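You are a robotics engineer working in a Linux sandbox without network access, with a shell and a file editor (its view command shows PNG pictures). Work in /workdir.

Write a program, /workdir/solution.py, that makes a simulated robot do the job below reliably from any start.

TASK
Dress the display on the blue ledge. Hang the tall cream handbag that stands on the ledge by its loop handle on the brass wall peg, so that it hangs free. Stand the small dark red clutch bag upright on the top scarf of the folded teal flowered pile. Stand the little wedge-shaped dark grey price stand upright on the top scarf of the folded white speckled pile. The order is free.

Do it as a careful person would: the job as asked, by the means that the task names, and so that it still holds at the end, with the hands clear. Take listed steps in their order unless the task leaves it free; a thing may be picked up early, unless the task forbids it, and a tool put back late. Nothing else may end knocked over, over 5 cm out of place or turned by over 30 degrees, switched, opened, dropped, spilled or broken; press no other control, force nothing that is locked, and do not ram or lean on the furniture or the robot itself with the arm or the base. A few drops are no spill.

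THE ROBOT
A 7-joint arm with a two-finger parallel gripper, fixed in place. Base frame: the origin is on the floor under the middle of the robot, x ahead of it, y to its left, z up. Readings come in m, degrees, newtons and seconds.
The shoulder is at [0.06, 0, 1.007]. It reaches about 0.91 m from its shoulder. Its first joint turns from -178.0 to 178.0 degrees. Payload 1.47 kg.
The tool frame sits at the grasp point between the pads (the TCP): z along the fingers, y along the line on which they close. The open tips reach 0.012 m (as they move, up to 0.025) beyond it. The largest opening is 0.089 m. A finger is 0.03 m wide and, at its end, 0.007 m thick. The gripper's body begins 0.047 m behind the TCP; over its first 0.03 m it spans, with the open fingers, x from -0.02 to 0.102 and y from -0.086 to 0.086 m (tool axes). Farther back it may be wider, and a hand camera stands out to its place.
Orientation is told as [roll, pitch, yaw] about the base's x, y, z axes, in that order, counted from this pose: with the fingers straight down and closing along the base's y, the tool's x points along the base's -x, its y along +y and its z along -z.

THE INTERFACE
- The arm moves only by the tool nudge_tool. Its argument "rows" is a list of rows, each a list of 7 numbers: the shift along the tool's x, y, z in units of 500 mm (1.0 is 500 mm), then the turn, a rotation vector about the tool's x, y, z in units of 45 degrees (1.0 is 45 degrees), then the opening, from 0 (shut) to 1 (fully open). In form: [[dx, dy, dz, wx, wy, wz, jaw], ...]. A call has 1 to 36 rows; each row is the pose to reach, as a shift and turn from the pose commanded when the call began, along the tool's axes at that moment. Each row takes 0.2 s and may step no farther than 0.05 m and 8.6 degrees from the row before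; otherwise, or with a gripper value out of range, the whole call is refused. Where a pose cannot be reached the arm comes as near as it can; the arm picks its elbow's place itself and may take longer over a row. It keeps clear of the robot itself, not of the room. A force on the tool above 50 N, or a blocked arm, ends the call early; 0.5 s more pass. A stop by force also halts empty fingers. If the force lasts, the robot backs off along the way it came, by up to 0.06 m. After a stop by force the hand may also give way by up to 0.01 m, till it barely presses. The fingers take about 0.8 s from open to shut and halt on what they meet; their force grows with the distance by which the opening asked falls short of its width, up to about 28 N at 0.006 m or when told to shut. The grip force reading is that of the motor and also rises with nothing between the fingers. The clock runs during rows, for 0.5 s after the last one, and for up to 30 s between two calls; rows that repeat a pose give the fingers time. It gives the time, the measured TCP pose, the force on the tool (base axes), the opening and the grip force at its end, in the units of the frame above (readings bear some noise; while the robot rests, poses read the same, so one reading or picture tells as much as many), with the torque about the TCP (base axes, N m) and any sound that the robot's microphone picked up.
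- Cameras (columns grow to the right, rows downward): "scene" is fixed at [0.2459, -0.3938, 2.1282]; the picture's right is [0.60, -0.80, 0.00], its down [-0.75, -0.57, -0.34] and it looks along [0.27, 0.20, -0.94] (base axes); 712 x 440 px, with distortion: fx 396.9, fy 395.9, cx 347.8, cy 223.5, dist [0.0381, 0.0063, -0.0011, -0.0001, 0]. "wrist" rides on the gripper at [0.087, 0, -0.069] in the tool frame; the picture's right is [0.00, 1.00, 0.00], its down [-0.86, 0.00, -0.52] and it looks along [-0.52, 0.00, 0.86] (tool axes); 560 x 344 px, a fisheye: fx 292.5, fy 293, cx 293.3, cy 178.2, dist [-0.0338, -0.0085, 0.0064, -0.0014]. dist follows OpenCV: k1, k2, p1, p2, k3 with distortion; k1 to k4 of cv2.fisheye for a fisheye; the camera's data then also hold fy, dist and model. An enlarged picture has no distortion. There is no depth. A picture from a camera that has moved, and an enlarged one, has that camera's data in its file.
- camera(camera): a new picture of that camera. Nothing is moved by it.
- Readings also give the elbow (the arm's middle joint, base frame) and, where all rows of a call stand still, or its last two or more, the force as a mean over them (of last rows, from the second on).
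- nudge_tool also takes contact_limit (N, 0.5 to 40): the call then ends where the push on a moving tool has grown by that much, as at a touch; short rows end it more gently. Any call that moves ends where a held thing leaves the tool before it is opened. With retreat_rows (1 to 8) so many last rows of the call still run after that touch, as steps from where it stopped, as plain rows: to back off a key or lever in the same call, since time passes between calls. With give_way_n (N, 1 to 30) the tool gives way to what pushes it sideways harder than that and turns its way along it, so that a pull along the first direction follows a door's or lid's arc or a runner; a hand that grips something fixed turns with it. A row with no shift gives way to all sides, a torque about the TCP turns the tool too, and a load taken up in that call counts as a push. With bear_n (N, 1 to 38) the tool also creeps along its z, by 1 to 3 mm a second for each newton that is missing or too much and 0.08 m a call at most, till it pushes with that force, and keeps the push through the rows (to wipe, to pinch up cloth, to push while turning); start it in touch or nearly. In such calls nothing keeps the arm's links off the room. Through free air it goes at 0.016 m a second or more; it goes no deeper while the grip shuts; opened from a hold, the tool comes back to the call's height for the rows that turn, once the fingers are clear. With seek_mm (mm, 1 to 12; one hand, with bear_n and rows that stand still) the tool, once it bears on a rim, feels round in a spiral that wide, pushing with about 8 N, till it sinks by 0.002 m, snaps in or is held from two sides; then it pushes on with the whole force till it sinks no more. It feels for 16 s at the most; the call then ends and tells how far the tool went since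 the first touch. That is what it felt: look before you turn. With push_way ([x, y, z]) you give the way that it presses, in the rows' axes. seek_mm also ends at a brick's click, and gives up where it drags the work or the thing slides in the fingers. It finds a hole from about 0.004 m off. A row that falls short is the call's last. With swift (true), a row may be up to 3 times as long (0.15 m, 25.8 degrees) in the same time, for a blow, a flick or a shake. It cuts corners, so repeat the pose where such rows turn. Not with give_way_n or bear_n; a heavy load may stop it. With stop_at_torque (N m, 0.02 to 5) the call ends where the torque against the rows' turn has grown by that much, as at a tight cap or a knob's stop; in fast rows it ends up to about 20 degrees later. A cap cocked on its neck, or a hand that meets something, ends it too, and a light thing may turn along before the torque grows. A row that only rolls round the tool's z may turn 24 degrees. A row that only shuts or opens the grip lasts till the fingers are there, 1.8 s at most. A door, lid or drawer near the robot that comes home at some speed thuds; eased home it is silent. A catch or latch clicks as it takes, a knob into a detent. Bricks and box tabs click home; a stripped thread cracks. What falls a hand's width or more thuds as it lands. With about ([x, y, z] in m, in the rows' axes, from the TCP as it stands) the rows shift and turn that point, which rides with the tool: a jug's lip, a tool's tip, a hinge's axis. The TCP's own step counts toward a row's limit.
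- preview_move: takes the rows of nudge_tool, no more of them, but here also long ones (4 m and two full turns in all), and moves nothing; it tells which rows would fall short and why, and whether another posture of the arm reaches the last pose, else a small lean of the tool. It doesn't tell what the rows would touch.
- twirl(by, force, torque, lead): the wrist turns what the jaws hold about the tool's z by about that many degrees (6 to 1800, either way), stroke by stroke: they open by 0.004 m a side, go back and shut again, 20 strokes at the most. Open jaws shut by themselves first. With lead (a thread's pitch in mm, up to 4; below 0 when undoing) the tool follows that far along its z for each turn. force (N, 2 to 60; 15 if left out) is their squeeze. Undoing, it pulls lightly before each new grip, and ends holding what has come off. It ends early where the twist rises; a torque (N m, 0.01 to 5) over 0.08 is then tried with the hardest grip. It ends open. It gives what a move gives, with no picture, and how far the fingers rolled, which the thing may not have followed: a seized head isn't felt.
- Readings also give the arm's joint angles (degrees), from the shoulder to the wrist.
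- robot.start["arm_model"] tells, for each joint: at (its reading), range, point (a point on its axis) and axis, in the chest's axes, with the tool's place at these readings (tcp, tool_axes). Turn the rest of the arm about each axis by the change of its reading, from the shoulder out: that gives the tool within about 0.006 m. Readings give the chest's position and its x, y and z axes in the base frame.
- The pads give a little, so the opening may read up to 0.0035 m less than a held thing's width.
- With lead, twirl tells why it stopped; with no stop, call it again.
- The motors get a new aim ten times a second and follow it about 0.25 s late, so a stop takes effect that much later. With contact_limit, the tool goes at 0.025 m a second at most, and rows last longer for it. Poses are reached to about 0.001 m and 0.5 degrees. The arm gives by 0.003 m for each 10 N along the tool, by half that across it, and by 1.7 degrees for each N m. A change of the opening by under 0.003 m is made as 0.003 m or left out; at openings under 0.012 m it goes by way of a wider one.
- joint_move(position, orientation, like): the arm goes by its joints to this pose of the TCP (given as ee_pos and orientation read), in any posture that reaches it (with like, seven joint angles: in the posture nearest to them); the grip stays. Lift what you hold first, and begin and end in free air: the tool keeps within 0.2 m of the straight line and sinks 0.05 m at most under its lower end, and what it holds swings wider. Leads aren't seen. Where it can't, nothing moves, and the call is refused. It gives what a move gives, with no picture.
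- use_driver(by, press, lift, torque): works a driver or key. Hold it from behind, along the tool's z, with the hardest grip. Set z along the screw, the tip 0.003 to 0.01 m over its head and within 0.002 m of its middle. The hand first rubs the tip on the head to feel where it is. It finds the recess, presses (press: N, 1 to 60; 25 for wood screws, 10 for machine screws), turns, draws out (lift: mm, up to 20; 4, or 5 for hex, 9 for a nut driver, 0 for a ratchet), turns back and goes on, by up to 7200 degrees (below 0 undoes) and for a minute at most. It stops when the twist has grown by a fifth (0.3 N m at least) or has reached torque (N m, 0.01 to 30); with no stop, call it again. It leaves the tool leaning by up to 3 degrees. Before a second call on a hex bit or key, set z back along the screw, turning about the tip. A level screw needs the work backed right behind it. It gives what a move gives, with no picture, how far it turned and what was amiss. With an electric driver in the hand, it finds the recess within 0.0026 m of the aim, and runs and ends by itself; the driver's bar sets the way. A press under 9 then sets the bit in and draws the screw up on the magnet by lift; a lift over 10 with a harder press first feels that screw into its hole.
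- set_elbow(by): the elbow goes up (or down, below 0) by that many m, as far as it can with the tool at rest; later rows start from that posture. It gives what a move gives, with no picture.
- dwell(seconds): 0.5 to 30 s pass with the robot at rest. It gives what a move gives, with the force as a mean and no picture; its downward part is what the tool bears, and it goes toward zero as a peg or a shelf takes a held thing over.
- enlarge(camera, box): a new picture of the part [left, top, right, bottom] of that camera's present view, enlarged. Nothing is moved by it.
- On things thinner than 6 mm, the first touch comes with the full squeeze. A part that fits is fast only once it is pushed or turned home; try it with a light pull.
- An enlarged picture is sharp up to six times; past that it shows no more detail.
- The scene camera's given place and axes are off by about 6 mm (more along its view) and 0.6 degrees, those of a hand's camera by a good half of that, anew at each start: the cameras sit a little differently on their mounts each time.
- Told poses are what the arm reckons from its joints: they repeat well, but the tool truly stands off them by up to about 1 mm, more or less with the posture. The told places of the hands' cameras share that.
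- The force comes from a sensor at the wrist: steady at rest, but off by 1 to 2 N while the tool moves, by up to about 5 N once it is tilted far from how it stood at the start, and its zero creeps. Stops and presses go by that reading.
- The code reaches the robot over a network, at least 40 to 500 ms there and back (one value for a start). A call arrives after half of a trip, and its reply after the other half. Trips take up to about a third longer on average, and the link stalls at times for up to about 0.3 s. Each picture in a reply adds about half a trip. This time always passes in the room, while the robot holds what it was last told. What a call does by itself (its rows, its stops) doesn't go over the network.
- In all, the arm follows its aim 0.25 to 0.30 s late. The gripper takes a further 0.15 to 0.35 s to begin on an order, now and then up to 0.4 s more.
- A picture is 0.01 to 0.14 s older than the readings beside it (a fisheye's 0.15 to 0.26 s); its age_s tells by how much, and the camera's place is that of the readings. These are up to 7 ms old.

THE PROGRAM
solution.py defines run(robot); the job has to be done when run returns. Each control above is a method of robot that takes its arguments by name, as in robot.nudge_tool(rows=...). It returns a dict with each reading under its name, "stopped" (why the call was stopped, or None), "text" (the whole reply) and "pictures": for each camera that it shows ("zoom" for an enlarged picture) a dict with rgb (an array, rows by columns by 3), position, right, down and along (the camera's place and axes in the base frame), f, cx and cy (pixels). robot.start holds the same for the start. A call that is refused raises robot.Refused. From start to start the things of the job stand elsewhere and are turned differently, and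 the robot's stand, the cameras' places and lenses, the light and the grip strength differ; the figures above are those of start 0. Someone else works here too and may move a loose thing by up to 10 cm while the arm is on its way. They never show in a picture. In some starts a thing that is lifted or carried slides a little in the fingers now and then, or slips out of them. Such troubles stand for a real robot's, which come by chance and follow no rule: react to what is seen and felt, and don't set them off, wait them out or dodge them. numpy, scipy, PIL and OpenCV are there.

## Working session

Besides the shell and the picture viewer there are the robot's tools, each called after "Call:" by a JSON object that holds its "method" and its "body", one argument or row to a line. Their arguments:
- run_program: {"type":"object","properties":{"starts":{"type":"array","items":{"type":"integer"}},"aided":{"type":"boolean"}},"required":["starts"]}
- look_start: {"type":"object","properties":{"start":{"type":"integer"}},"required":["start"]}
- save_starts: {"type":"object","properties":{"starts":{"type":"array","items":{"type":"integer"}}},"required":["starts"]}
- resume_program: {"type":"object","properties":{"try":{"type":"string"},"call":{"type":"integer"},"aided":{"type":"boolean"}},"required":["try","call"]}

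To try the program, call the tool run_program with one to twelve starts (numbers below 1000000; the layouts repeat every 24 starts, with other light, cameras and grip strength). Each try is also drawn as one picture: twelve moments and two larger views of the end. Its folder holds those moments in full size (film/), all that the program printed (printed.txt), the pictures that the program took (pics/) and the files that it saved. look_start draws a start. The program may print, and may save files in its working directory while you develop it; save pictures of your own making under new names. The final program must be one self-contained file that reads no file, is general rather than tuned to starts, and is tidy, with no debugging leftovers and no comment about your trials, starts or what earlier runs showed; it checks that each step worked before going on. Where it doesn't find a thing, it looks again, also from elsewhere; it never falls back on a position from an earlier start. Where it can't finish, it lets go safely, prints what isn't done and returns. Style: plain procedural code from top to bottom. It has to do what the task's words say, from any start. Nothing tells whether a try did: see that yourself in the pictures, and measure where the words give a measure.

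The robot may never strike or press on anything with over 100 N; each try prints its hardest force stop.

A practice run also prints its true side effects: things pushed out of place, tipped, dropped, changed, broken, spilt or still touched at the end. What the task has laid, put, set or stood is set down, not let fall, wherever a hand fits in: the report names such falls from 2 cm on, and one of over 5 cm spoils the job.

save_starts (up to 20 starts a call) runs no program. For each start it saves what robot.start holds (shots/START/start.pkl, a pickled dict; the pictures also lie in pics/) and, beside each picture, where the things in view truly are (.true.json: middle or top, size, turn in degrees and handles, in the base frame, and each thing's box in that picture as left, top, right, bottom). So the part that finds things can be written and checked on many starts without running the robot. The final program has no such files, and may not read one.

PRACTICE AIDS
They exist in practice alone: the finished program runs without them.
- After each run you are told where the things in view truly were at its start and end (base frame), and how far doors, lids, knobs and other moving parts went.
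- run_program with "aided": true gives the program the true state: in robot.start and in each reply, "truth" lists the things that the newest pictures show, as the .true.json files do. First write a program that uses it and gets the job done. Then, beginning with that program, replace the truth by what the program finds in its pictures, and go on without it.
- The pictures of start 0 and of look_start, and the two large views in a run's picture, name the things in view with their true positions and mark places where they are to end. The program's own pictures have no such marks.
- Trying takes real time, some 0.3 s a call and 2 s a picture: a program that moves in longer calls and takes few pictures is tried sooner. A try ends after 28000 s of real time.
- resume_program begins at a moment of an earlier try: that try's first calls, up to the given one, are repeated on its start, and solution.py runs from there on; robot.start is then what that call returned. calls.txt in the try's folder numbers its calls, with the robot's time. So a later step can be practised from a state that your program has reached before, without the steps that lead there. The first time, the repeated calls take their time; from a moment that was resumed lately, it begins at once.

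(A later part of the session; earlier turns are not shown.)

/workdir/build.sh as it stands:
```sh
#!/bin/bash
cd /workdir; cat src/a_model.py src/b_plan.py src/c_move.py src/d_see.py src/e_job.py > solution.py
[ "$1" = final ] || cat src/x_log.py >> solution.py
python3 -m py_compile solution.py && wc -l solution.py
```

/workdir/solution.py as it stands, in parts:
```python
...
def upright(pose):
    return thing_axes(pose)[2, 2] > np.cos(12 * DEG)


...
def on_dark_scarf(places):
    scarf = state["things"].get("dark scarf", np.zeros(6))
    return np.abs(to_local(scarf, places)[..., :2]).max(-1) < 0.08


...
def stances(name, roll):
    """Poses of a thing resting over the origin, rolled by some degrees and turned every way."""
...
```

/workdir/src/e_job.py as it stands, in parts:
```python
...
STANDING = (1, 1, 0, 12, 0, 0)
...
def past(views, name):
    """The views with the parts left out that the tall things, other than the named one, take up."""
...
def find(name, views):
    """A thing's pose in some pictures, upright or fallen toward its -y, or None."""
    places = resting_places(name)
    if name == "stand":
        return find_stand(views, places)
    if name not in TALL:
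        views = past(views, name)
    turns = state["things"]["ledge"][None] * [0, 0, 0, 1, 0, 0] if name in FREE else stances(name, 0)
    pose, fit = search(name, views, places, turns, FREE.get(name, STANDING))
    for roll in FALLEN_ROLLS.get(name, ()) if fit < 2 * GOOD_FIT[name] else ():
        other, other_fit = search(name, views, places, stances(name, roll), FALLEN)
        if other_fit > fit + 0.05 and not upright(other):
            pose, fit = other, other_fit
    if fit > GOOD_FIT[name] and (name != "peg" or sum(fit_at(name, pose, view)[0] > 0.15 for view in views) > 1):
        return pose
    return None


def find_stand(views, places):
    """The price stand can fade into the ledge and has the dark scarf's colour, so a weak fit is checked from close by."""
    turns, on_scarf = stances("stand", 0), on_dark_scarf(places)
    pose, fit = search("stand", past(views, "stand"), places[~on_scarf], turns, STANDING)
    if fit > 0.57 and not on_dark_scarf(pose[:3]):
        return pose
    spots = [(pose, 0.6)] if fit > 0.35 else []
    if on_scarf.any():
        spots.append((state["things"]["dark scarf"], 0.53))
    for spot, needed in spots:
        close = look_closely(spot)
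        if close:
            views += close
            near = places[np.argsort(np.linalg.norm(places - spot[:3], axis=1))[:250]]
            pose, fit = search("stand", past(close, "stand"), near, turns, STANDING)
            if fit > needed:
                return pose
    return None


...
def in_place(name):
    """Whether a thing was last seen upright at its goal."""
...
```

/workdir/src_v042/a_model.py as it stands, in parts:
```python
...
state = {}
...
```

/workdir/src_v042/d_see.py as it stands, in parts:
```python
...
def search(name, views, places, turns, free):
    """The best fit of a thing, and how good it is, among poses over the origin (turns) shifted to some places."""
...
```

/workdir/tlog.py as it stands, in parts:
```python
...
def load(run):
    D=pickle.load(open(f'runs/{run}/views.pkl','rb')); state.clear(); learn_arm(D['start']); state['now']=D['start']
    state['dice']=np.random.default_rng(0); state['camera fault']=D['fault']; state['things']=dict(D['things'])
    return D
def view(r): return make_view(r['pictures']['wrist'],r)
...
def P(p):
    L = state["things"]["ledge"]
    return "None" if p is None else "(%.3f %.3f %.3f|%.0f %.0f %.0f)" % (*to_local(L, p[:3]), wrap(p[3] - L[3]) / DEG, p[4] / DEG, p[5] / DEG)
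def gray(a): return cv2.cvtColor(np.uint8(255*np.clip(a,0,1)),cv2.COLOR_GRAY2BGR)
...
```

```bash
cd /workdir && cat > /tmp/a326.py <<'EOF'
import os; os.chdir('/workdir')
import sys; sys.path.insert(0,'/workdir')
exec(open('tlog.py').read())
D=load('047_start326')
for i,v in enumerate(D['views']): print(i,round(v['clock']),end='; ')
idx=[i for i,v in enumerate(D['views']) if 295<v['clock']<340]
print(idx)
state['things']=dict(D['views'][idx[0]]['things'])
tiles=[]
for i in idx[:6]:
    v=view(D['views'][i]); im=cv2.cvtColor(v['rgb'],cv2.COLOR_RGB2BGR).copy()
    tiles.append((im,gray(v['maps']['clutch'][...,0])))
a=np.vstack([np.hstack([t[0] for t in tiles[:2]]),np.hstack([t[1] for t in tiles[:2]])])
cv2.imwrite('v/a326.png',a)
EOF
OMP_NUM_THREADS=1 python3 /tmp/a326.py
```

```text
0 23; 1 29; 2 32; 3 50; 4 53; 5 56; 6 93; 7 107; 8 113; 9 116; 10 125; 11 130; 12 135; 13 160; 14 165; 15 206; 16 213; 17 217; 18 227; 19 231; 20 238; 21 259; 22 264; 23 311; 24 319; 25 322; 26 328; 27 334; 28 339; 29 364; 30 368; 31 373; 32 396; 33 400; 34 405; 35 431; 36 444; 37 474; 38 480; 39 483; 40 494; 41 498; 42 501; 43 526; 44 530; 45 534; 46 558; 47 562; 48 567; 49 580; 50 586; 51 592; 52 605; 53 610; 54 615; [23, 24, 25, 26, 27, 28]
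```

View /workdir/v/a326.png

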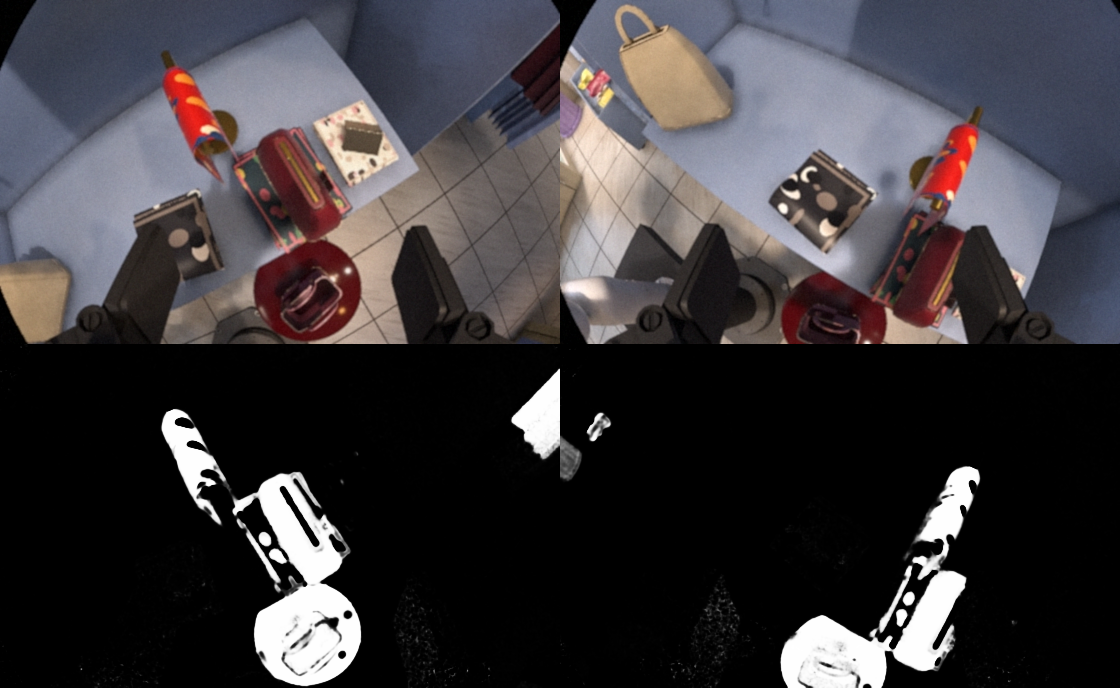

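```bash
cd /workdir && cat > /tmp/marg.py <<'EOF'
import glob,re
import numpy as np
pat=re.compile(r'search (\w+) \(([-\d.]+) ([-\d.]+) ([-\d.]+)\|([-\d]+) ([-\d]+) ([-\d]+)\) ([-\d.]+)')
rows={'clutch':[], 'handbag':[]}; st=[]
for d in sorted(glob.glob('runs/0[2-4]*_start*')):
    if int(d[5:8])<29: continue
    try: L=open(d+'/log.txt').read().split('\n')
    except: continue
    cur={}
    for l in L:
        m=pat.search(l)
        if m:
            n=m[1]; v=[float(x) for x in m.groups()[1:]]
            cur.setdefault(n,[]).append(v)
        if ' survey ' in l:
            for n in rows:
                if n in cur and len(cur[n])>1:
                    up=cur[n][0]; fl=[v for v in cur[n][1:] if abs(v[5])>12]
                    if fl:
                        b=max(fl,key=lambda v:v[6]); rows[n].append((b[6]-up[6],up[6],b[6],b[5],up[2],d[5:],l.split()[0]))
            if 'stand' in cur: st.append((cur['stand'],d[5:],l.split()[0],"'stand'" in l.split(']')[0]))
            cur={}
for n in rows:
    print(n,len(rows[n]))
    for r in sorted(rows[n],reverse=True)[:24]: print('  %.2f up %.2f fallen %.2f roll %.0f z %.3f %s %s'%r)
w=[s for s in st if abs(s[0][0][2]-0.02)<0.002]
f=np.array([s[0][0][6] for s in w]); print('stand on white',len(f),np.percentile(f,[0,1,5,25,50]))
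for s in st:
    if s[0][0][6]<=0.57 : print(s[1],s[2],'UNSEEN' if s[3] else '',' '.join('(%.2f %.2f %.3f) %.2f'%(v[0],v[1],v[2],v[6]) for v in s[0]))
EOF
python3 /tmp/marg.py
```

```text
clutch 166
  0.25 up 0.46 fallen 0.71 roll 102 z 0.000 036_start119 237.2
  0.24 up 0.45 fallen 0.69 roll 101 z 0.000 036_start119 426.6
  0.23 up 0.47 fallen 0.70 roll 102 z 0.000 036_start119 469.5
  0.23 up 0.46 fallen 0.69 roll 101 z 0.000 036_start119 332.8
  0.22 up 0.47 fallen 0.69 roll 101 z 0.000 036_start119 380.1
  0.08 up 0.42 fallen 0.50 roll 100 z 0.040 046_start312 340.6
  0.08 up 0.36 fallen 0.44 roll 103 z 0.040 047_start326 404.6
  0.06 up 0.47 fallen 0.53 roll 99 z 0.040 046_start315 450.7
  0.06 up 0.43 fallen 0.49 roll 101 z 0.040 035_start114 385.1
  0.06 up 0.41 fallen 0.47 roll 100 z 0.040 047_start326 566.7
  0.05 up 0.44 fallen 0.49 roll 99 z 0.040 035_start116 310.5
  0.05 up 0.42 fallen 0.47 roll 97 z 0.040 035_start116 221.6
  0.05 up 0.33 fallen 0.38 roll 98 z 0.040 029_start102 484.5
  0.04 up 0.48 fallen 0.52 roll 97 z 0.040 047_start331 217.8
  0.04 up 0.41 fallen 0.45 roll 101 z 0.040 047_start326 614.6
  0.04 up 0.29 fallen 0.33 roll 101 z 0.040 036_start121 301.1
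  0.04 up 0.45 fallen 0.49 roll 98 z 0.040 035_start114 421.6
  0.04 up 0.37 fallen 0.41 roll 100 z 0.040 035_start114 261.4
  0.04 up 0.34 fallen 0.38 roll 99 z 0.040 029_start102 370.0
  0.04 up 0.33 fallen 0.37 roll 100 z 0.040 029_start106 202.4
  0.04 up 0.33 fallen 0.37 roll 97 z 0.040 029_start106 277.2
  0.03 up 0.35 fallen 0.38 roll 106 z 0.040 029_start102 836.9
  0.03 up 0.46 fallen 0.49 roll 98 z 0.040 046_start315 493.7
  0.03 up 0.32 fallen 0.35 roll 100 z 0.040 029_start102 247.9
handbag 47
  0.60 up 0.11 fallen 0.71 roll 92 z 0.000 036_start124 319.3
  0.54 up 0.14 fallen 0.68 roll 93 z 0.000 036_start124 417.5
  0.03 up 0.07 fallen 0.10 roll 98 z 0.040 042_start301 575.2
  0.03 up 0.07 fallen 0.10 roll 20 z 0.040 042_start301 525.2
  0.03 up 0.05 fallen 0.08 roll 20 z 0.040 042_start301 475.0
  0.01 up 0.09 fallen 0.10 roll 93 z 0.040 042_start301 430.4
  -0.06 up 0.19 fallen 0.13 roll 104 z 0.870 042_start311 52.9
  -0.10 up 0.25 fallen 0.15 roll 15 z 0.870 046_start312 54.2
  -0.13 up 0.26 fallen 0.13 roll 15 z 0.000 029_start99 32.7
  -0.14 up 0.28 fallen 0.14 roll 19 z 0.000 035_start99 319.3
  -0.14 up 0.26 fallen 0.12 roll 16 z 0.870 035_start109 44.6
  -0.15 up 0.30 fallen 0.15 roll 51 z 0.000 046_start315 136.0
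  -0.15 up 0.28 fallen 0.13 roll 22 z 0.000 035_start99 225.7
  -0.16 up 0.32 fallen 0.16 roll 90 z 0.000 036_start123 166.9
  -0.17 up 0.29 fallen 0.12 roll 19 z 0.000 035_start99 128.9
  -0.18 up 0.38 fallen 0.20 roll 34 z 0.000 029_start106 30.2
  -0.18 up 0.34 fallen 0.16 roll 15 z 0.870 035_start107 37.8
  -0.18 up 0.34 fallen 0.16 roll 13 z 0.000 029_start99 78.7
  -0.19 up 0.32 fallen 0.13 roll 20 z 0.000 046_start315 353.2
  -0.19 up 0.32 fallen 0.13 roll 19 z 0.870 036_start119 51.7
  -0.20 up 0.32 fallen 0.12 roll 17 z 0.000 046_start315 245.0
  -0.22 up 0.38 fallen 0.16 roll 20 z 0.870 036_start117 50.7
  -0.22 up 0.33 fallen 0.11 roll 19 z 0.870 036_start123 54.5
  -0.23 up 0.35 fallen 0.12 roll 20 z 0.000 029_start99 168.7
stand on white 249 [0.51  0.53  0.574 0.62  0.65 ]
029_start102 247.9 UNSEEN (0.03 -0.60 0.000) 0.36 (0.05 -0.62 0.020) 0.40 (0.16 -0.30 0.004) 0.42
029_start102 370.0 UNSEEN (0.03 -0.61 0.000) 0.38 (0.05 -0.64 0.020) 0.38 (0.16 -0.30 0.004) 0.43
029_start102 484.5 UNSEEN (0.03 -0.41 0.000) 0.35 (0.06 -0.48 0.040) 0.38 (0.16 -0.30 0.004) 0.42
029_start102 600.4 UNSEEN (0.03 -0.60 0.000) 0.41 (0.04 -0.63 0.020) 0.37 (0.15 -0.30 0.004) 0.44
029_start102 678.0 UNSEEN (0.03 -0.60 0.000) 0.38 (0.04 -0.62 0.020) 0.38 (0.16 -0.30 0.004) 0.43
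029_start102 754.5 UNSEEN (0.03 -0.61 0.000) 0.41 (0.04 -0.62 0.020) 0.38 (0.15 -0.30 0.004) 0.43
029_start102 836.9 UNSEEN (0.03 -0.60 0.000) 0.41 (0.05 -0.63 0.020) 0.37 (0.16 -0.30 0.004) 0.44
035_start107 179.5  (0.11 -0.65 0.020) 0.51 (0.11 -0.65 0.020) 0.74
035_start114 261.4  (0.10 -0.65 0.020) 0.56 (0.11 -0.65 0.020) 0.70
035_start114 385.1  (0.11 -0.65 0.020) 0.56 (0.11 -0.65 0.020) 0.69
042_start305 108.1  (0.37 -0.26 0.000) 0.48 (0.37 -0.26 0.000) 0.64
042_start305 194.7  (0.29 -0.21 0.000) 0.48 (0.29 -0.21 0.000) 0.67
042_start305 293.1  (0.29 -0.21 0.000) 0.51 (0.29 -0.21 0.000) 0.69
042_start311 456.9  (0.11 -0.65 0.020) 0.55 (0.11 -0.65 0.020) 0.63
042_start311 579.6  (0.11 -0.65 0.020) 0.53 (0.11 -0.65 0.020) 0.61
046_start319 98.6  (0.35 -0.19 0.000) 0.57 (0.35 -0.20 0.000) 0.80
046_start322 95.3  (0.33 -0.25 0.000) 0.50 (0.33 -0.26 0.000) 0.72
046_start322 301.3  (0.11 -0.65 0.020) 0.53 (0.11 -0.66 0.020) 0.70
046_start322 428.6  (0.11 -0.65 0.020) 0.52 (0.11 -0.66 0.020) 0.70
047_start324 48.0  (0.27 -0.29 0.000) 0.57
047_start326 404.6 UNSEEN (0.11 -0.66 0.020) 0.56 (0.11 -0.65 0.020) 0.54 (0.16 -0.29 0.004) 0.45
047_start326 566.7 UNSEEN (0.11 -0.66 0.020) 0.56 (0.11 -0.65 0.020) 0.53 (0.16 -0.29 0.004) 0.46
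047_start327 237.8  (0.10 -0.65 0.020) 0.56 (0.11 -0.65 0.020) 0.74
047_start327 353.8  (0.10 -0.65 0.020) 0.55 (0.11 -0.65 0.020) 0.73
047_start332 217.8  (0.11 -0.65 0.020) 0.57
047_start335 347.3  (0.10 -0.64 0.020) 0.57
```

```bash
cd /workdir && sed -i 's/if int(d\[5:8\])<29: continue/if int(d[5:8])>=29: continue/; s/runs\/0\[2-4\]\*_start\*/runs\/0*_start*/' /tmp/marg.py && python3 /tmp/marg.py 2>/dev/null | grep -A14 -E '^(handbag|clutch) ' | head -40; grep -l "plan_shift handbag" runs/*/log.txt
```

```text
clutch 20
  0.00 up 0.52 fallen 0.52 roll 101 z 0.040 020_start95 419.3
  -0.02 up 0.42 fallen 0.40 roll 99 z 0.040 020_start88 299.8
  -0.03 up 0.55 fallen 0.52 roll 99 z 0.040 020_start95 342.8
  -0.03 up 0.44 fallen 0.41 roll 99 z 0.040 019_start80 410.2
  -0.04 up 0.44 fallen 0.40 roll 99 z 0.040 020_start93 284.6
  -0.04 up 0.38 fallen 0.34 roll 98 z 0.040 020_start89 418.1
  -0.05 up 0.51 fallen 0.46 roll 99 z 0.040 020_start87 242.2
  -0.05 up 0.55 fallen 0.50 roll 99 z 0.040 028_start91 229.3
  -0.06 up 0.51 fallen 0.45 roll 97 z 0.040 020_start87 319.1
  -0.06 up 0.45 fallen 0.39 roll 101 z 0.040 020_start92 242.5
  -0.06 up 0.45 fallen 0.39 roll 100 z 0.040 019_start80 314.7
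  -0.06 up 0.44 fallen 0.38 roll 101 z 0.040 020_start88 222.6
  -0.06 up 0.42 fallen 0.36 roll 98 z 0.040 020_start93 200.1
  -0.07 up 0.42 fallen 0.35 roll 102 z 0.040 020_start96 333.8
--
handbag 6
  0.57 up 0.12 fallen 0.69 roll 92 z 0.000 019_start80 314.7
  -0.21 up 0.33 fallen 0.12 roll 18 z 0.000 020_start95 37.7
  -0.22 up 0.41 fallen 0.19 roll 17 z 0.000 020_start88 32.5
  -0.28 up 0.39 fallen 0.11 roll 13 z 0.000 020_start91 378.4
  -0.29 up 0.42 fallen 0.13 roll 16 z 0.000 019_start80 410.2
  -0.30 up 0.41 fallen 0.11 roll 18 z 0.000 020_start91 299.6
stand on white 94 [0.55   0.5593 0.59   0.62   0.65  ]
011_start3 29.8  (0.35 -0.26 0.000) 0.48
011_start3 147.0  (0.07 -0.27 0.004) 0.42 (0.13 -0.24 0.004) 0.43
011_start3 189.7  (0.07 -0.28 0.004) 0.42 (0.13 -0.24 0.004) 0.42
011_start3 234.8  (0.07 -0.28 0.004) 0.44 (0.13 -0.24 0.004) 0.39
011_start3 278.0  (0.07 -0.28 0.004) 0.41 (0.13 -0.24 0.004) 0.42
011_start3 318.5  (0.17 -0.25 0.004) 0.41 (0.15 -0.31 0.004) 0.42
011_start3 371.8  (0.16 -0.31 0.004) 0.33 (0.16 -0.31 0.004) 0.40
runs/036_start124/log.txt
```

```bash
cd /workdir && rm -rf src_v047 && cp -r src src_v047 && python3 - <<'EOF'
p='src/e_job.py'; s=open(p).read()
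s=s.replace("if other_fit > fit + 0.05 and not upright(other):","if other_fit > fit + 0.13 and not upright(other):")
old='''    """The price stand can fade into the ledge and has the dark scarf's colour, so a weak fit is checked from close by."""
    turns, on_scarf = stances("stand", 0), on_dark_scarf(places)
    pose, fit = search("stand", past(views, "stand"), places[~on_scarf], turns, STANDING)
    if fit > 0.57 and not on_dark_scarf(pose[:3]):
'''
new='''    """The price stand can fade into the ledge and has the dark scarf's colour: a weak fit in a new place is checked from close by."""
    turns, on_scarf = stances("stand", 0), on_dark_scarf(places)
    pose, fit = search("stand", past(views, "stand"), places[~on_scarf], turns, STANDING)
    expected = np.linalg.norm(pose[:3] - state["things"].get("stand", np.zeros(6))[:3]) < 0.015
    if fit > (0.48 if expected else 0.57) and not on_dark_scarf(pose[:3]):
'''
assert old in s
s=s.replace(old,new); open(p,'w').write(s)
EOF
cat > /tmp/b326.py <<'EOF'
import os; os.chdir('/workdir')
import sys; sys.path.insert(0,'/workdir')
exec(open('tlog.py').read())
D=load('047_start326')
for idx in (range(23,29),range(37,43)):
    state['things']=dict(D['views'][23]['things'])
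    V=[view(D['views'][i]) for i in idx]
    for n in ('clutch','stand'):
        p=find(n,V); state['things'][n]=p; print(n,P(p),in_place(n))
EOF
OMP_NUM_THREADS=1 python3 /tmp/b326.py; ./build.sh final; OMP_NUM_THREADS=1 python3 smoke.py; python3 -m pyflakes solution.py 2>&1 | head; awk '{ if (length($0)>m) m=length($0) } END {print m}' solution.py
python3 - <<'EOF'
import ast,re
s=open('/workdir/solution.py').read(); t=ast.parse(s)
names=[]
for n in t.body:
    if isinstance(n,ast.FunctionDef): names.append(n.name)
    elif isinstance(n,ast.Assign): names+= [x.id for tt in n.targets for x in ast.walk(tt) if isinstance(x,ast.Name)]
print('unused:',[n for n in names if len(re.findall(r'\b'+n+r'\b',s))<2])
for f in t.body:
    if isinstance(f,ast.FunctionDef):
        st={x.id for x in ast.walk(f) if isinstance(x,ast.Name) and isinstance(x.ctx,ast.Store)}|{a.arg for a in f.args.args}
        ld={x.id for x in ast.walk(f) if isinstance(x,ast.Name) and isinstance(x.ctx,ast.Load)}
        if st-ld-{'_'}: print(f.name,st-ld-{'_'})
EOF
```

```text
clutch (0.080 -0.509 0.040|1 0 0) True
stand (0.106 -0.655 0.020|52 0 0) True
clutch (0.083 -0.513 0.040|5 0 0) True
stand (0.106 -0.655 0.020|52 0 0) True
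1343 solution.py
smoke ok 29 calls
python3.13: No module named pyflakes
138
unused: ['run']
```

Call:
{"method": "run_program", "body": {
  "starts": [336,337,338,339,340,341,342,343,344,345,346,347],
  "aided": false
}}

```text
start 336: the program ran to its end; ended at 372 s after 109 calls; force stops 0; side effects: none; picture: runs/048_start336/film.png
truly, at the start (base frame, m): handbag middle [0.5, 0.183, 1.048], turned -91.0 degrees; brass scarf peg top [0.76, 0.05, 1.28], turned 0.0 degrees; price stand middle [0.706, -0.168, 0.886], turned 66.0 degrees; folded scarf middle [0.53, -0.605, 0.885], turned -2.0 degrees; clutch bag middle [0.603, -0.046, 0.92], turned -10.0 degrees; folded scarf middle [0.511, -0.46, 0.905], turned 4.0 degrees
truly, at the end (base frame, m): handbag middle [0.744, 0.05, 1.122], turned -90.0 degrees; brass scarf peg top [0.76, 0.05, 1.28], turned 0.0 degrees; price stand middle [0.533, -0.607, 0.906], turned 37.0 degrees; folded scarf middle [0.53, -0.605, 0.885], turned -2.0 degrees; clutch bag middle [0.507, -0.467, 0.96], turned 0.0 degrees; folded scarf middle [0.511, -0.46, 0.905], turned 4.0 degrees; silk scarf middle [0.598, -0.389, 1.039], its own corners [[0.545, -0.408, 0.956], [0.645, -0.406, 0.954], [0.651, -0.37, 0.958], [0.551, -0.372, 0.957]], 14% lying open
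The display is dressed.

start 337: the program ran to its end; ended at 493 s after 144 calls; force stops 0; side effects: none; picture: runs/048_start337/film.png
truly, at the start (base frame, m): handbag middle [0.572, 0.165, 1.048], turned 8.0 degrees; brass scarf peg top [0.76, 0.1, 1.28], turned 0.0 degrees; price stand middle [0.698, -0.15, 0.886], turned 120.0 degrees; folded scarf middle [0.53, -0.555, 0.885], turned -2.0 degrees; clutch bag middle [0.501, 0.039, 0.92], turned 1.0 degrees; folded scarf middle [0.511, -0.41, 0.905], turned 4.0 degrees
truly, at the end (base frame, m): handbag middle [0.746, 0.1, 1.122], turned 90.0 degrees; brass scarf peg top [0.76, 0.1, 1.28], turned 0.0 degrees; price stand middle [0.53, -0.559, 0.906], turned 38.0 degrees; folded scarf middle [0.53, -0.555, 0.885], turned -2.0 degrees; clutch bag middle [0.514, -0.406, 0.96], turned -177.0 degrees; folded scarf middle [0.512, -0.41, 0.905], turned 4.0 degrees; silk scarf middle [0.598, -0.339, 1.039], its own corners [[0.545, -0.358, 0.956], [0.645, -0.356, 0.954], [0.651, -0.321, 0.958], [0.551, -0.322, 0.957]], 14% lying open; tote bag middle [0.63, -0.3, 1.664], turned -49.0 degrees
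The display is dressed.

start 338: the program ran to its end; ended at 313 s after 105 calls; force stops 0; side effects: none; picture: runs/048_start338/film.png
truly, at the start (base frame, m): handbag middle [0.3, 0.44, 1.048], turned 15.0 degrees; brass scarf peg top [0.502, 0.573, 1.28], turned 45.0 degrees; price stand middle [0.609, 0.426, 0.886], turned 72.0 degrees; folded scarf middle [0.803, -0.053, 0.885], turned 43.0 degrees; clutch bag middle [0.435, 0.291, 0.92], turned 43.0 degrees; folded scarf middle [0.687, 0.036, 0.905], turned 49.0 degrees
truly, at the end (base frame, m): handbag middle [0.492, 0.563, 1.122], turned -45.0 degrees; brass scarf peg top [0.502, 0.573, 1.28], turned 45.0 degrees; price stand middle [0.804, -0.056, 0.906], turned 84.0 degrees; folded scarf middle [0.803, -0.053, 0.885], turned 43.0 degrees; clutch bag middle [0.691, 0.029, 0.96], turned 47.0 degrees; folded scarf middle [0.687, 0.036, 0.905], turned 49.0 degrees; silk scarf middle [0.698, 0.148, 1.039], its own corners [[0.674, 0.097, 0.956], [0.743, 0.169, 0.954], [0.722, 0.198, 0.958], [0.652, 0.127, 0.957]], 14% lying open; tote bag middle [0.693, 0.198, 1.664], turned -4.0 degrees
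The display is dressed.

start 339: the program ran to its end; ended at 377 s after 111 calls; force stops 0; side effects: none; picture: runs/048_start339/film.png
truly, at the start (base frame, m): handbag middle [0.495, 0.131, 1.048], turned 60.0 degrees; brass scarf peg top [0.76, 0.05, 1.28], turned 0.0 degrees; price stand middle [0.773, -0.208, 0.886], turned -112.0 degrees; folded scarf middle [0.53, -0.605, 0.885], turned -2.0 degrees; clutch bag middle [0.603, -0.096, 0.92], turned -8.0 degrees; folded scarf middle [0.511, -0.46, 0.905], turned 4.0 degrees
truly, at the end (base frame, m): handbag middle [0.741, 0.05, 1.122], turned 90.0 degrees; brass scarf peg top [0.76, 0.05, 1.28], turned 0.0 degrees; price stand middle [0.531, -0.61, 0.906], turned -143.0 degrees; folded scarf middle [0.53, -0.605, 0.885], turned -2.0 degrees; clutch bag middle [0.507, -0.467, 0.96], turned 1.0 degrees; folded scarf middle [0.511, -0.46, 0.905], turned 4.0 degrees; silk scarf middle [0.598, -0.389, 1.039], its own corners [[0.545, -0.408, 0.956], [0.645, -0.406, 0.954], [0.651, -0.37, 0.958], [0.551, -0.372, 0.957]], 14% lying open
The display is dressed.

start 340: the program ran to its end; ended at 339 s after 111 calls; force stops 0; side effects: none; picture: runs/048_start340/film.png
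truly, at the start (base frame, m): handbag middle [0.574, 0.088, 1.048], turned -179.0 degrees; brass scarf peg top [0.76, 0.1, 1.28], turned 0.0 degrees; price stand middle [0.721, -0.113, 0.886], turned -120.0 degrees; folded scarf middle [0.53, -0.555, 0.885], turned -2.0 degrees; clutch bag middle [0.54, -0.04, 0.92], turned 0.0 degrees; folded scarf middle [0.511, -0.41, 0.905], turned 4.0 degrees
truly, at the end (base frame, m): handbag middle [0.748, 0.1, 1.122], turned -90.0 degrees; brass scarf peg top [0.76, 0.1, 1.28], turned 0.0 degrees; price stand middle [0.53, -0.558, 0.906], turned -142.0 degrees; folded scarf middle [0.53, -0.555, 0.885], turned -2.0 degrees; clutch bag middle [0.515, -0.404, 0.96], turned -172.0 degrees; folded scarf middle [0.511, -0.41, 0.905], turned 4.0 degrees; silk scarf middle [0.598, -0.339, 1.039], its own corners [[0.545, -0.358, 0.956], [0.645, -0.356, 0.954], [0.651, -0.32, 0.958], [0.551, -0.322, 0.957]], 14% lying open; tote bag middle [0.63, -0.3, 1.664], turned -49.0 degrees
The display is dressed.

start 341: the program ran to its end; ended at 445 s after 134 calls; force stops 0; side effects: none; picture: runs/048_start341/film.png
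truly, at the start (base frame, m): handbag middle [0.55, 0.178, 1.048], turned 96.0 degrees; brass scarf peg top [0.76, 0.05, 1.28], turned 0.0 degrees; price stand middle [0.688, -0.128, 0.886], turned 55.0 degrees; folded scarf middle [0.53, -0.605, 0.885], turned -2.0 degrees; clutch bag middle [0.575, -0.034, 0.92], turned -99.0 degrees; folded scarf middle [0.511, -0.46, 0.905], turned 4.0 degrees
truly, at the end (base frame, m): handbag middle [0.746, 0.05, 1.122], turned 90.0 degrees; brass scarf peg top [0.76, 0.05, 1.28], turned 0.0 degrees; price stand middle [0.529, -0.608, 0.906], turned 36.0 degrees; folded scarf middle [0.53, -0.605, 0.885], turned -2.0 degrees; clutch bag middle [0.516, -0.458, 0.96], turned -179.0 degrees; folded scarf middle [0.511, -0.46, 0.905], turned 4.0 degrees; silk scarf middle [0.598, -0.389, 1.039], its own corners [[0.545, -0.408, 0.956], [0.645, -0.406, 0.954], [0.651, -0.37, 0.958], [0.551, -0.372, 0.957]], 14% lying open
The display is dressed.

start 342: the program ran to its end; ended at 586 s after 188 calls; force stops 0; side effects: none; picture: runs/048_start342/film.png
truly, at the start (base frame, m): handbag middle [0.502, 0.143, 1.048], turned 38.0 degrees; brass scarf peg top [0.76, 0.05, 1.28], turned 0.0 degrees; price stand middle [0.724, -0.17, 0.886], turned 63.0 degrees; folded scarf middle [0.53, -0.605, 0.885], turned -2.0 degrees; clutch bag middle [0.505, -0.072, 0.92], turned -170.0 degrees; folded scarf middle [0.511, -0.46, 0.905], turned 4.0 degrees
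truly, at the end (base frame, m): handbag middle [0.749, 0.05, 1.122], turned 89.0 degrees; brass scarf peg top [0.76, 0.05, 1.28], turned 0.0 degrees; price stand middle [0.534, -0.604, 0.906], turned 37.0 degrees; folded scarf middle [0.53, -0.605, 0.885], turned -2.0 degrees; clutch bag middle [0.519, -0.457, 0.96], turned -177.0 degrees; folded scarf middle [0.511, -0.46, 0.905], turned 4.0 degrees; silk scarf middle [0.598, -0.389, 1.039], its own corners [[0.545, -0.408, 0.956], [0.645, -0.406, 0.954], [0.651, -0.37, 0.958], [0.551, -0.372, 0.957]], 14% lying open
The display is dressed.

start 343: the program ran to its end; ended at 445 s after 130 calls; force stops 0; side effects: none; picture: runs/048_start343/film.png
truly, at the start (base frame, m): handbag middle [0.508, 0.148, 1.048], turned -40.0 degrees; brass scarf peg top [0.76, 0.1, 1.28], turned 0.0 degrees; price stand middle [0.775, -0.1, 0.886], turned -119.0 degrees; folded scarf middle [0.53, -0.555, 0.885], turned -2.0 degrees; clutch bag middle [0.54, -0.04, 0.92], turned 0.0 degrees; folded scarf middle [0.511, -0.41, 0.905], turned 4.0 degrees
truly, at the end (base frame, m): handbag middle [0.745, 0.1, 1.122], turned -90.0 degrees; brass scarf peg top [0.76, 0.1, 1.28], turned 0.0 degrees; price stand middle [0.53, -0.559, 0.906], turned -143.0 degrees; folded scarf middle [0.53, -0.555, 0.885], turned -2.0 degrees; clutch bag middle [0.508, -0.418, 0.96], turned 2.0 degrees; folded scarf middle [0.511, -0.41, 0.905], turned 4.0 degrees; silk scarf middle [0.598, -0.339, 1.039], its own corners [[0.545, -0.358, 0.956], [0.645, -0.356, 0.954], [0.651, -0.32, 0.958], [0.551, -0.322, 0.957]], 14% lying open; tote bag middle [0.63, -0.3, 1.664], turned -49.0 degrees
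The display is dressed.

start 344: the program ran to its end; ended at 347 s after 112 calls; force stops 0; side effects: none; picture: runs/048_start344/film.png
truly, at the start (base frame, m): handbag middle [0.468, 0.17, 1.048], turned 9.0 degrees; brass scarf peg top [0.71, 0.05, 1.28], turned 0.0 degrees; price stand middle [0.614, -0.201, 0.886], turned 64.0 degrees; folded scarf middle [0.48, -0.605, 0.885], turned -2.0 degrees; clutch bag middle [0.489, -0.081, 0.92], turned 4.0 degrees; folded scarf middle [0.461, -0.46, 0.905], turned 4.0 degrees
truly, at the end (base frame, m): handbag middle [0.7, 0.05, 1.122], turned 90.0 degrees; brass scarf peg top [0.71, 0.05, 1.28], turned 0.0 degrees; price stand middle [0.481, -0.608, 0.906], turned 37.0 degrees; folded scarf middle [0.48, -0.605, 0.885], turned -2.0 degrees; clutch bag middle [0.461, -0.467, 0.96], turned 2.0 degrees; folded scarf middle [0.461, -0.46, 0.905], turned 4.0 degrees; silk scarf middle [0.548, -0.389, 1.039], its own corners [[0.495, -0.408, 0.956], [0.595, -0.406, 0.954], [0.601, -0.37, 0.958], [0.501, -0.372, 0.957]], 14% lying open; tote bag middle [0.58, -0.35, 1.664], turned -49.0 degrees
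The display is dressed.

start 345: the program ran to its end; ended at 622 s after 193 calls; force stops 0; side effects: none; picture: runs/048_start345/film.png
truly, at the start (base frame, m): handbag middle [0.605, 0.176, 1.048], turned -94.0 degrees; brass scarf peg top [0.76, 0.05, 1.28], turned 0.0 degrees; price stand middle [0.771, -0.15, 0.886], turned 21.0 degrees; folded scarf middle [0.53, -0.605, 0.885], turned -2.0 degrees; clutch bag middle [0.54, -0.09, 0.92], turned 0.0 degrees; folded scarf middle [0.511, -0.46, 0.905], turned 4.0 degrees
truly, at the end (base frame, m): handbag middle [0.738, 0.05, 1.122], turned -90.0 degrees; brass scarf peg top [0.76, 0.05, 1.28], turned 0.0 degrees; price stand middle [0.529, -0.607, 0.906], turned 38.0 degrees; folded scarf middle [0.53, -0.605, 0.885], turned -2.0 degrees; clutch bag middle [0.507, -0.468, 0.96], turned 2.0 degrees; folded scarf middle [0.511, -0.46, 0.905], turned 4.0 degrees; silk scarf middle [0.598, -0.389, 1.039], its own corners [[0.545, -0.408, 0.956], [0.645, -0.406, 0.954], [0.651, -0.37, 0.958], [0.551, -0.372, 0.957]], 14% lying open
The display is dressed.

start 346: the program ran to its end; ended at 433 s after 129 calls; force stops 0; side effects: none; picture: runs/048_start346/film.png
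truly, at the start (base frame, m): handbag middle [0.498, 0.139, 1.048], turned -44.0 degrees; brass scarf peg top [0.76, 0.1, 1.28], turned 0.0 degrees; price stand middle [0.747, -0.153, 0.886], turned 118.0 degrees; folded scarf middle [0.53, -0.555, 0.885], turned -2.0 degrees; clutch bag middle [0.54, -0.04, 0.92], turned 0.0 degrees; folded scarf middle [0.511, -0.41, 0.905], turned 4.0 degrees
truly, at the end (base frame, m): handbag middle [0.747, 0.1, 1.122], turned -90.0 degrees; brass scarf peg top [0.76, 0.1, 1.28], turned 0.0 degrees; price stand middle [0.529, -0.557, 0.906], turned 53.0 degrees; folded scarf middle [0.53, -0.555, 0.885], turned -2.0 degrees; clutch bag middle [0.518, -0.408, 0.96], turned -178.0 degrees; folded scarf middle [0.512, -0.41, 0.905], turned 4.0 degrees; silk scarf middle [0.598, -0.339, 1.039], its own corners [[0.545, -0.358, 0.956], [0.645, -0.356, 0.954], [0.651, -0.32, 0.958], [0.551, -0.322, 0.957]], 14% lying open; tote bag middle [0.63, -0.3, 1.664], turned -49.0 degrees
The display is dressed.

start 347: the program ran to its end; ended at 573 s after 189 calls; force stops 0; side effects: none; picture: runs/048_start347/film.png
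truly, at the start (base frame, m): handbag middle [0.575, 0.105, 1.048], turned 66.0 degrees; brass scarf peg top [0.76, 0.0, 1.28], turned 0.0 degrees; price stand middle [0.686, -0.223, 0.886], turned 20.0 degrees; folded scarf middle [0.53, -0.655, 0.885], turned -2.0 degrees; clutch bag middle [0.54, -0.14, 0.92], turned 0.0 degrees; folded scarf middle [0.511, -0.51, 0.905], turned 4.0 degrees
truly, at the end (base frame, m): handbag middle [0.746, 0.0, 1.122], turned 90.0 degrees; brass scarf peg top [0.76, 0.0, 1.28], turned 0.0 degrees; price stand middle [0.531, -0.659, 0.906], turned 37.0 degrees; folded scarf middle [0.53, -0.655, 0.885], turned -2.0 degrees; clutch bag middle [0.507, -0.518, 0.96], turned 2.0 degrees; folded scarf middle [0.511, -0.51, 0.905], turned 4.0 degrees
The display is dressed.
```

```bash
cd /workdir && ls runs/048_start342 runs/048_start342/film | head -40; sed -n 1,45p runs/048_start342/calls.txt | cut -c1-220; cmp solution.py runs/048_start342/solution.py && echo same
```

```text
runs/048_start342:
calls.txt
film
film.png
pics
printed.txt
solution.py

runs/048_start342/film:
00_0s.png
01_26s.png
02_66s.png
03_96s.png
04_132s.png
05_166s.png
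06_220s.png
07_269s.png
08_341s.png
09_425s.png
10_500s.png
11_586s.png
1 8.3 s nudge_tool
2 15.0 s nudge_tool
3 16.3 s joint_move
4 20.1 s nudge_tool
5 20.5 s camera
6 26.3 s nudge_tool
7 26.6 s camera
8 30.2 s nudge_tool
9 30.5 s camera
10 38.7 s nudge_tool
11 39.0 s camera
12 42.8 s nudge_tool
13 43.1 s camera
14 49.2 s nudge_tool
15 49.5 s camera
16 66.3 s nudge_tool
17 67.5 s joint_move
18 76.1 s nudge_tool
19 76.4 s camera
20 77.6 s nudge_tool
21 81.7 s nudge_tool
22 82.1 s camera
23 84.7 s nudge_tool
24 86.4 s nudge_tool
25 90.8 s nudge_tool
26 92.2 s nudge_tool
27 93.4 s nudge_tool
28 96.1 s nudge_tool
29 103.2 s nudge_tool
30 104.5 s joint_move
31 108.3 s nudge_tool
32 108.5 s camera
33 113.4 s nudge_tool
34 113.7 s camera
35 117.5 s nudge_tool
36 117.8 s camera
37 122.9 s nudge_tool
38 127.6 s nudge_tool
39 127.9 s camera
40 132.2 s nudge_tool
41 132.5 s camera
42 135.6 s nudge_tool
43 135.9 s camera
44 148.2 s nudge_tool
45 149.4 s joint_move
same
```

View /workdir/runs/048_start342/film.png

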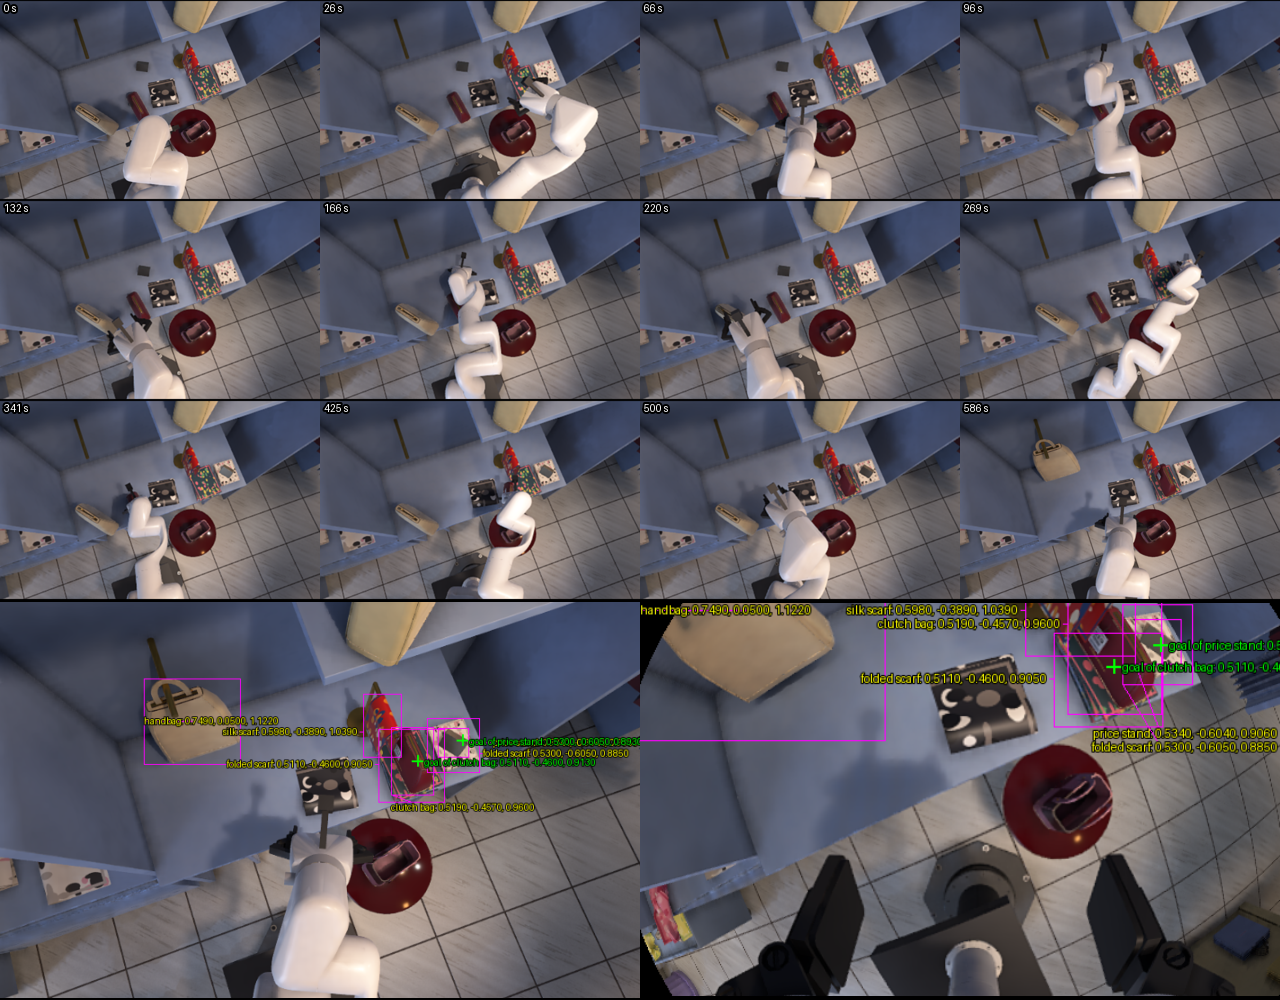

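```bash
cd /workdir && cat > /tmp/rounds.py <<'EOF'
import sys,glob,re
for d in sorted(glob.glob('runs/%s_start*'%sys.argv[1]),key=lambda d:int(d.split('start')[1])):
    C=[l.split() for l in open(d+'/calls.txt') if l[0].isdigit()]
    t=[float(c[1]) for c in C]; k=[c[3][0] for c in C]; dur=[b-a for a,b in zip([0]+t,t)]
    s=''.join(k); out=[]
    for m in re.finditer(r'c(n{5,})',s):
        i,j=m.span(1)
        out.append('%.0f:'%t[i]+','.join('%.1f'%x for x in dur[i:j]))
    slips=[]
    try: slips=[l.split()[0] for l in open(d+'/log.txt') if 'left the tool' in l]
    except OSError: pass
    print(d[5:],slips)
    for o in out: print('    ',o)
EOF
python3 /tmp/rounds.py 047 | awk '/^047/{p=($2!="[]")} p' ; python3 /tmp/rounds.py 048
```

```text
047_start325 ['181.4', '385.7', '593.1']
     179:2.5,2.0,6.2,5.0,1.2,2.6,5.2,5.0
     280:2.7,2.1,6.1,5.0,2.8,1.8,2.6,7.0
     375:1.2,3.2,5.0,1.2,1.7,4.7,4.7
     474:2.5,1.6,7.9,6.4,2.1,1.8,2.7,6.2,5.9
     579:2.2,3.5,2.7,1.4,2.8
     593:3.0,1.2,2.3,5.8,5.8
     668:1.2,4.0,2.0,1.5,1.2
     680:3.0,4.7,2.1,1.9,2.3,5.9,5.9
047_start334 ['87.6', '188.6']
     85:2.6,2.4,7.4,6.0,1.3,2.8,5.3,5.3
     182:2.9,1.7,4.4,1.4,1.3,2.8,5.0
     263:2.8,1.7,8.0,6.7,2.5,1.9,2.8,8.3
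     361:3.3,2.1,6.3,5.1,2.9,1.9,2.8,7.5
     456:2.2,3.6,2.3,1.6,2.3
     469:3.0,4.8,2.0,1.9,2.4,6.0,5.9
047_start335 ['302.2']
     96:2.7,1.7,7.3,6.1,2.5,1.7,2.7,7.1,6.8
     193:2.6,2.1,6.5,5.3,3.2,1.9,2.6,5.2,4.9
     287:4.3,4.3,2.3,2.3,3.6
     376:2.3,3.4,2.1,1.5,2.9
     389:3.0,4.6,1.8,1.7,3.1,6.9,6.1
048_start336 []
     101:2.3,1.5,6.9,5.7,2.6,1.5,2.5,5.1,4.9
     192:2.7,1.9,7.7,6.5,3.0,1.7,2.5,6.2,6.0
     290:2.2,3.3,1.9,1.3,4.3
     304:2.6,4.6,1.9,1.7,2.1,5.9,5.7
048_start337 []
     86:2.5,1.7,6.9,5.9,2.2,1.9,2.6,6.3
     186:2.7,2.0,4.4,3.9,4.0,3.8,4.0,4.1,1.2,3.3,1.6,2.6,7.1,7.0
     309:2.8,2.0,8.4,5.8,5.8,2.8,1.8,2.7,4.6
     402:1.6,3.6,2.0,1.6,6.2
     419:2.9,4.6,1.9,1.8,2.6,5.7,5.7
048_start338 []
     87:2.5,1.6,7.4,6.2,2.4,1.8,2.6,6.6
     166:2.9,2.0,6.0,5.2,2.9,1.5,2.6,5.0
     242:4.0,3.3,2.2,1.4,5.8
     257:2.7,4.7,2.0,1.7,2.2,5.8,5.6
048_start339 []
     100:2.3,1.4,6.7,5.4,2.2,1.4,2.4,4.9,4.5
     196:2.3,1.8,5.8,4.9,2.7,1.6,2.4,6.0,5.8
     296:2.4,3.3,1.8,1.2,3.3
     308:2.5,4.4,1.9,1.6,2.2,6.9,6.5,5.0
048_start340 []
     84:2.0,1.3,7.0,5.8,2.3,1.4,2.4,4.9,4.6
     182:2.2,1.8,8.1,6.3,6.2,2.9,1.4,2.4,4.4
     263:1.3,3.2,1.8,1.2,6.6
     278:2.5,4.3,1.7,1.4,2.1,5.9,5.8
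048_start341 []
     86:2.6,1.7,3.5,1.2,1.4,2.7,5.2
     164:2.6,1.7,6.9,5.7,2.4,1.9,2.7,5.6,5.3
     260:2.7,2.0,7.4,5.4,3.2,1.9,2.6,5.3
     356:1.2,4.2,2.1,1.5,4.1
     372:3.2,4.6,2.2,1.9,2.3,5.9,5.9
048_start342 []
     85:2.6,1.7,4.4,1.4,1.2,2.7,7.1
     166:2.6,2.0,6.6,5.8,1.2,2.7,5.2,4.8
     255:2.6,1.7,6.6,5.5,2.3,1.9,2.6,5.5,5.1
     349:2.5,2.1,1.2,2.7,4.0,3.9
     417:2.9,2.0,6.3,5.0,3.4,1.6,2.7,8.2
     509:3.2,3.5,2.1,1.5,3.5
     522:2.8,4.7,1.9,1.9,2.5,7.8
048_start343 []
     159:2.7,1.8,7.9,6.5,2.8,1.9,2.7,5.7,5.5
     256:2.9,2.2,7.7,5.9,6.0,2.1,2.0,2.7,6.4,6.4
     360:3.2,3.5,2.1,1.5,6.0
     377:3.0,4.7,2.0,1.9,2.4,6.1,5.9
048_start344 []
     84:2.0,1.3,3.1,6.7,5.0,2.5,1.6,2.4,5.9,5.4
     180:2.4,1.8,5.8,4.6,2.8,1.6,2.5,4.8,4.4
     263:1.4,3.3,1.8,1.2,6.9
     279:2.5,4.5,1.6,1.6,2.2,6.1,5.8
048_start345 []
     86:2.5,1.6,5.5,1.2,1.2,2.6,5.0
     169:2.5,1.7,6.5,5.6,2.6,1.9,2.6,5.2,5.0
     263:2.7,1.8,6.7,5.6,1.2,2.6,6.1,5.8
     355:2.7,1.9,7.6,6.6,1.3,2.6,5.1,5.0
     450:2.5,2.0,5.8,4.8,2.7,1.6,2.6,7.1
     538:1.2,4.0,2.3,1.4,3.3
     552:2.7,4.7,2.7,1.3,1.2,2.2,6.0,5.8
048_start346 []
     147:2.4,1.6,7.5,6.1,2.3,1.7,2.6,6.1
     243:2.1,1.9,9.1,7.4,7.3,2.9,1.7,2.6,4.5
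     348:4.1,3.2,1.9,1.4,6.5
     364:2.7,4.5,1.8,1.5,2.2,5.7,5.8
048_start347 []
     146:2.3,1.5,3.5,1.1,1.0,2.5,5.1
     224:2.3,1.4,6.1,5.1,2.1,1.6,2.5,6.0,5.6
     312:2.5,1.9,7.2,6.1,2.7,1.7,2.5,5.3,5.3,4.2
     400:2.2,3.2,1.6,1.8,0.6,2.1,5.8,6.2
     496:2.0,3.2,1.8,1.3,3.3
     508:2.7,4.5,2.0,1.6,2.1,5.5,5.4
```

```bash
cd /workdir && python3 - <<'EOF'
import glob,cv2,numpy as np
T=[]
for s in range(336,348):
    im=cv2.imread(f'runs/048_start{s}/film.png'); h,w=im.shape[:2]
    t=cv2.imread(sorted(glob.glob(f'runs/048_start{s}/film/*.png'))[-1])
    t=cv2.resize(t,(480,297),interpolation=cv2.INTER_AREA); cv2.putText(t,str(s),(5,20),0,0.7,(255,255,255),2); T.append(t)
cv2.imwrite('v/ends048.png',np.vstack([np.hstack(T[i:i+3]) for i in range(0,12,3)]))
EOF
```

```text
(no output)
```

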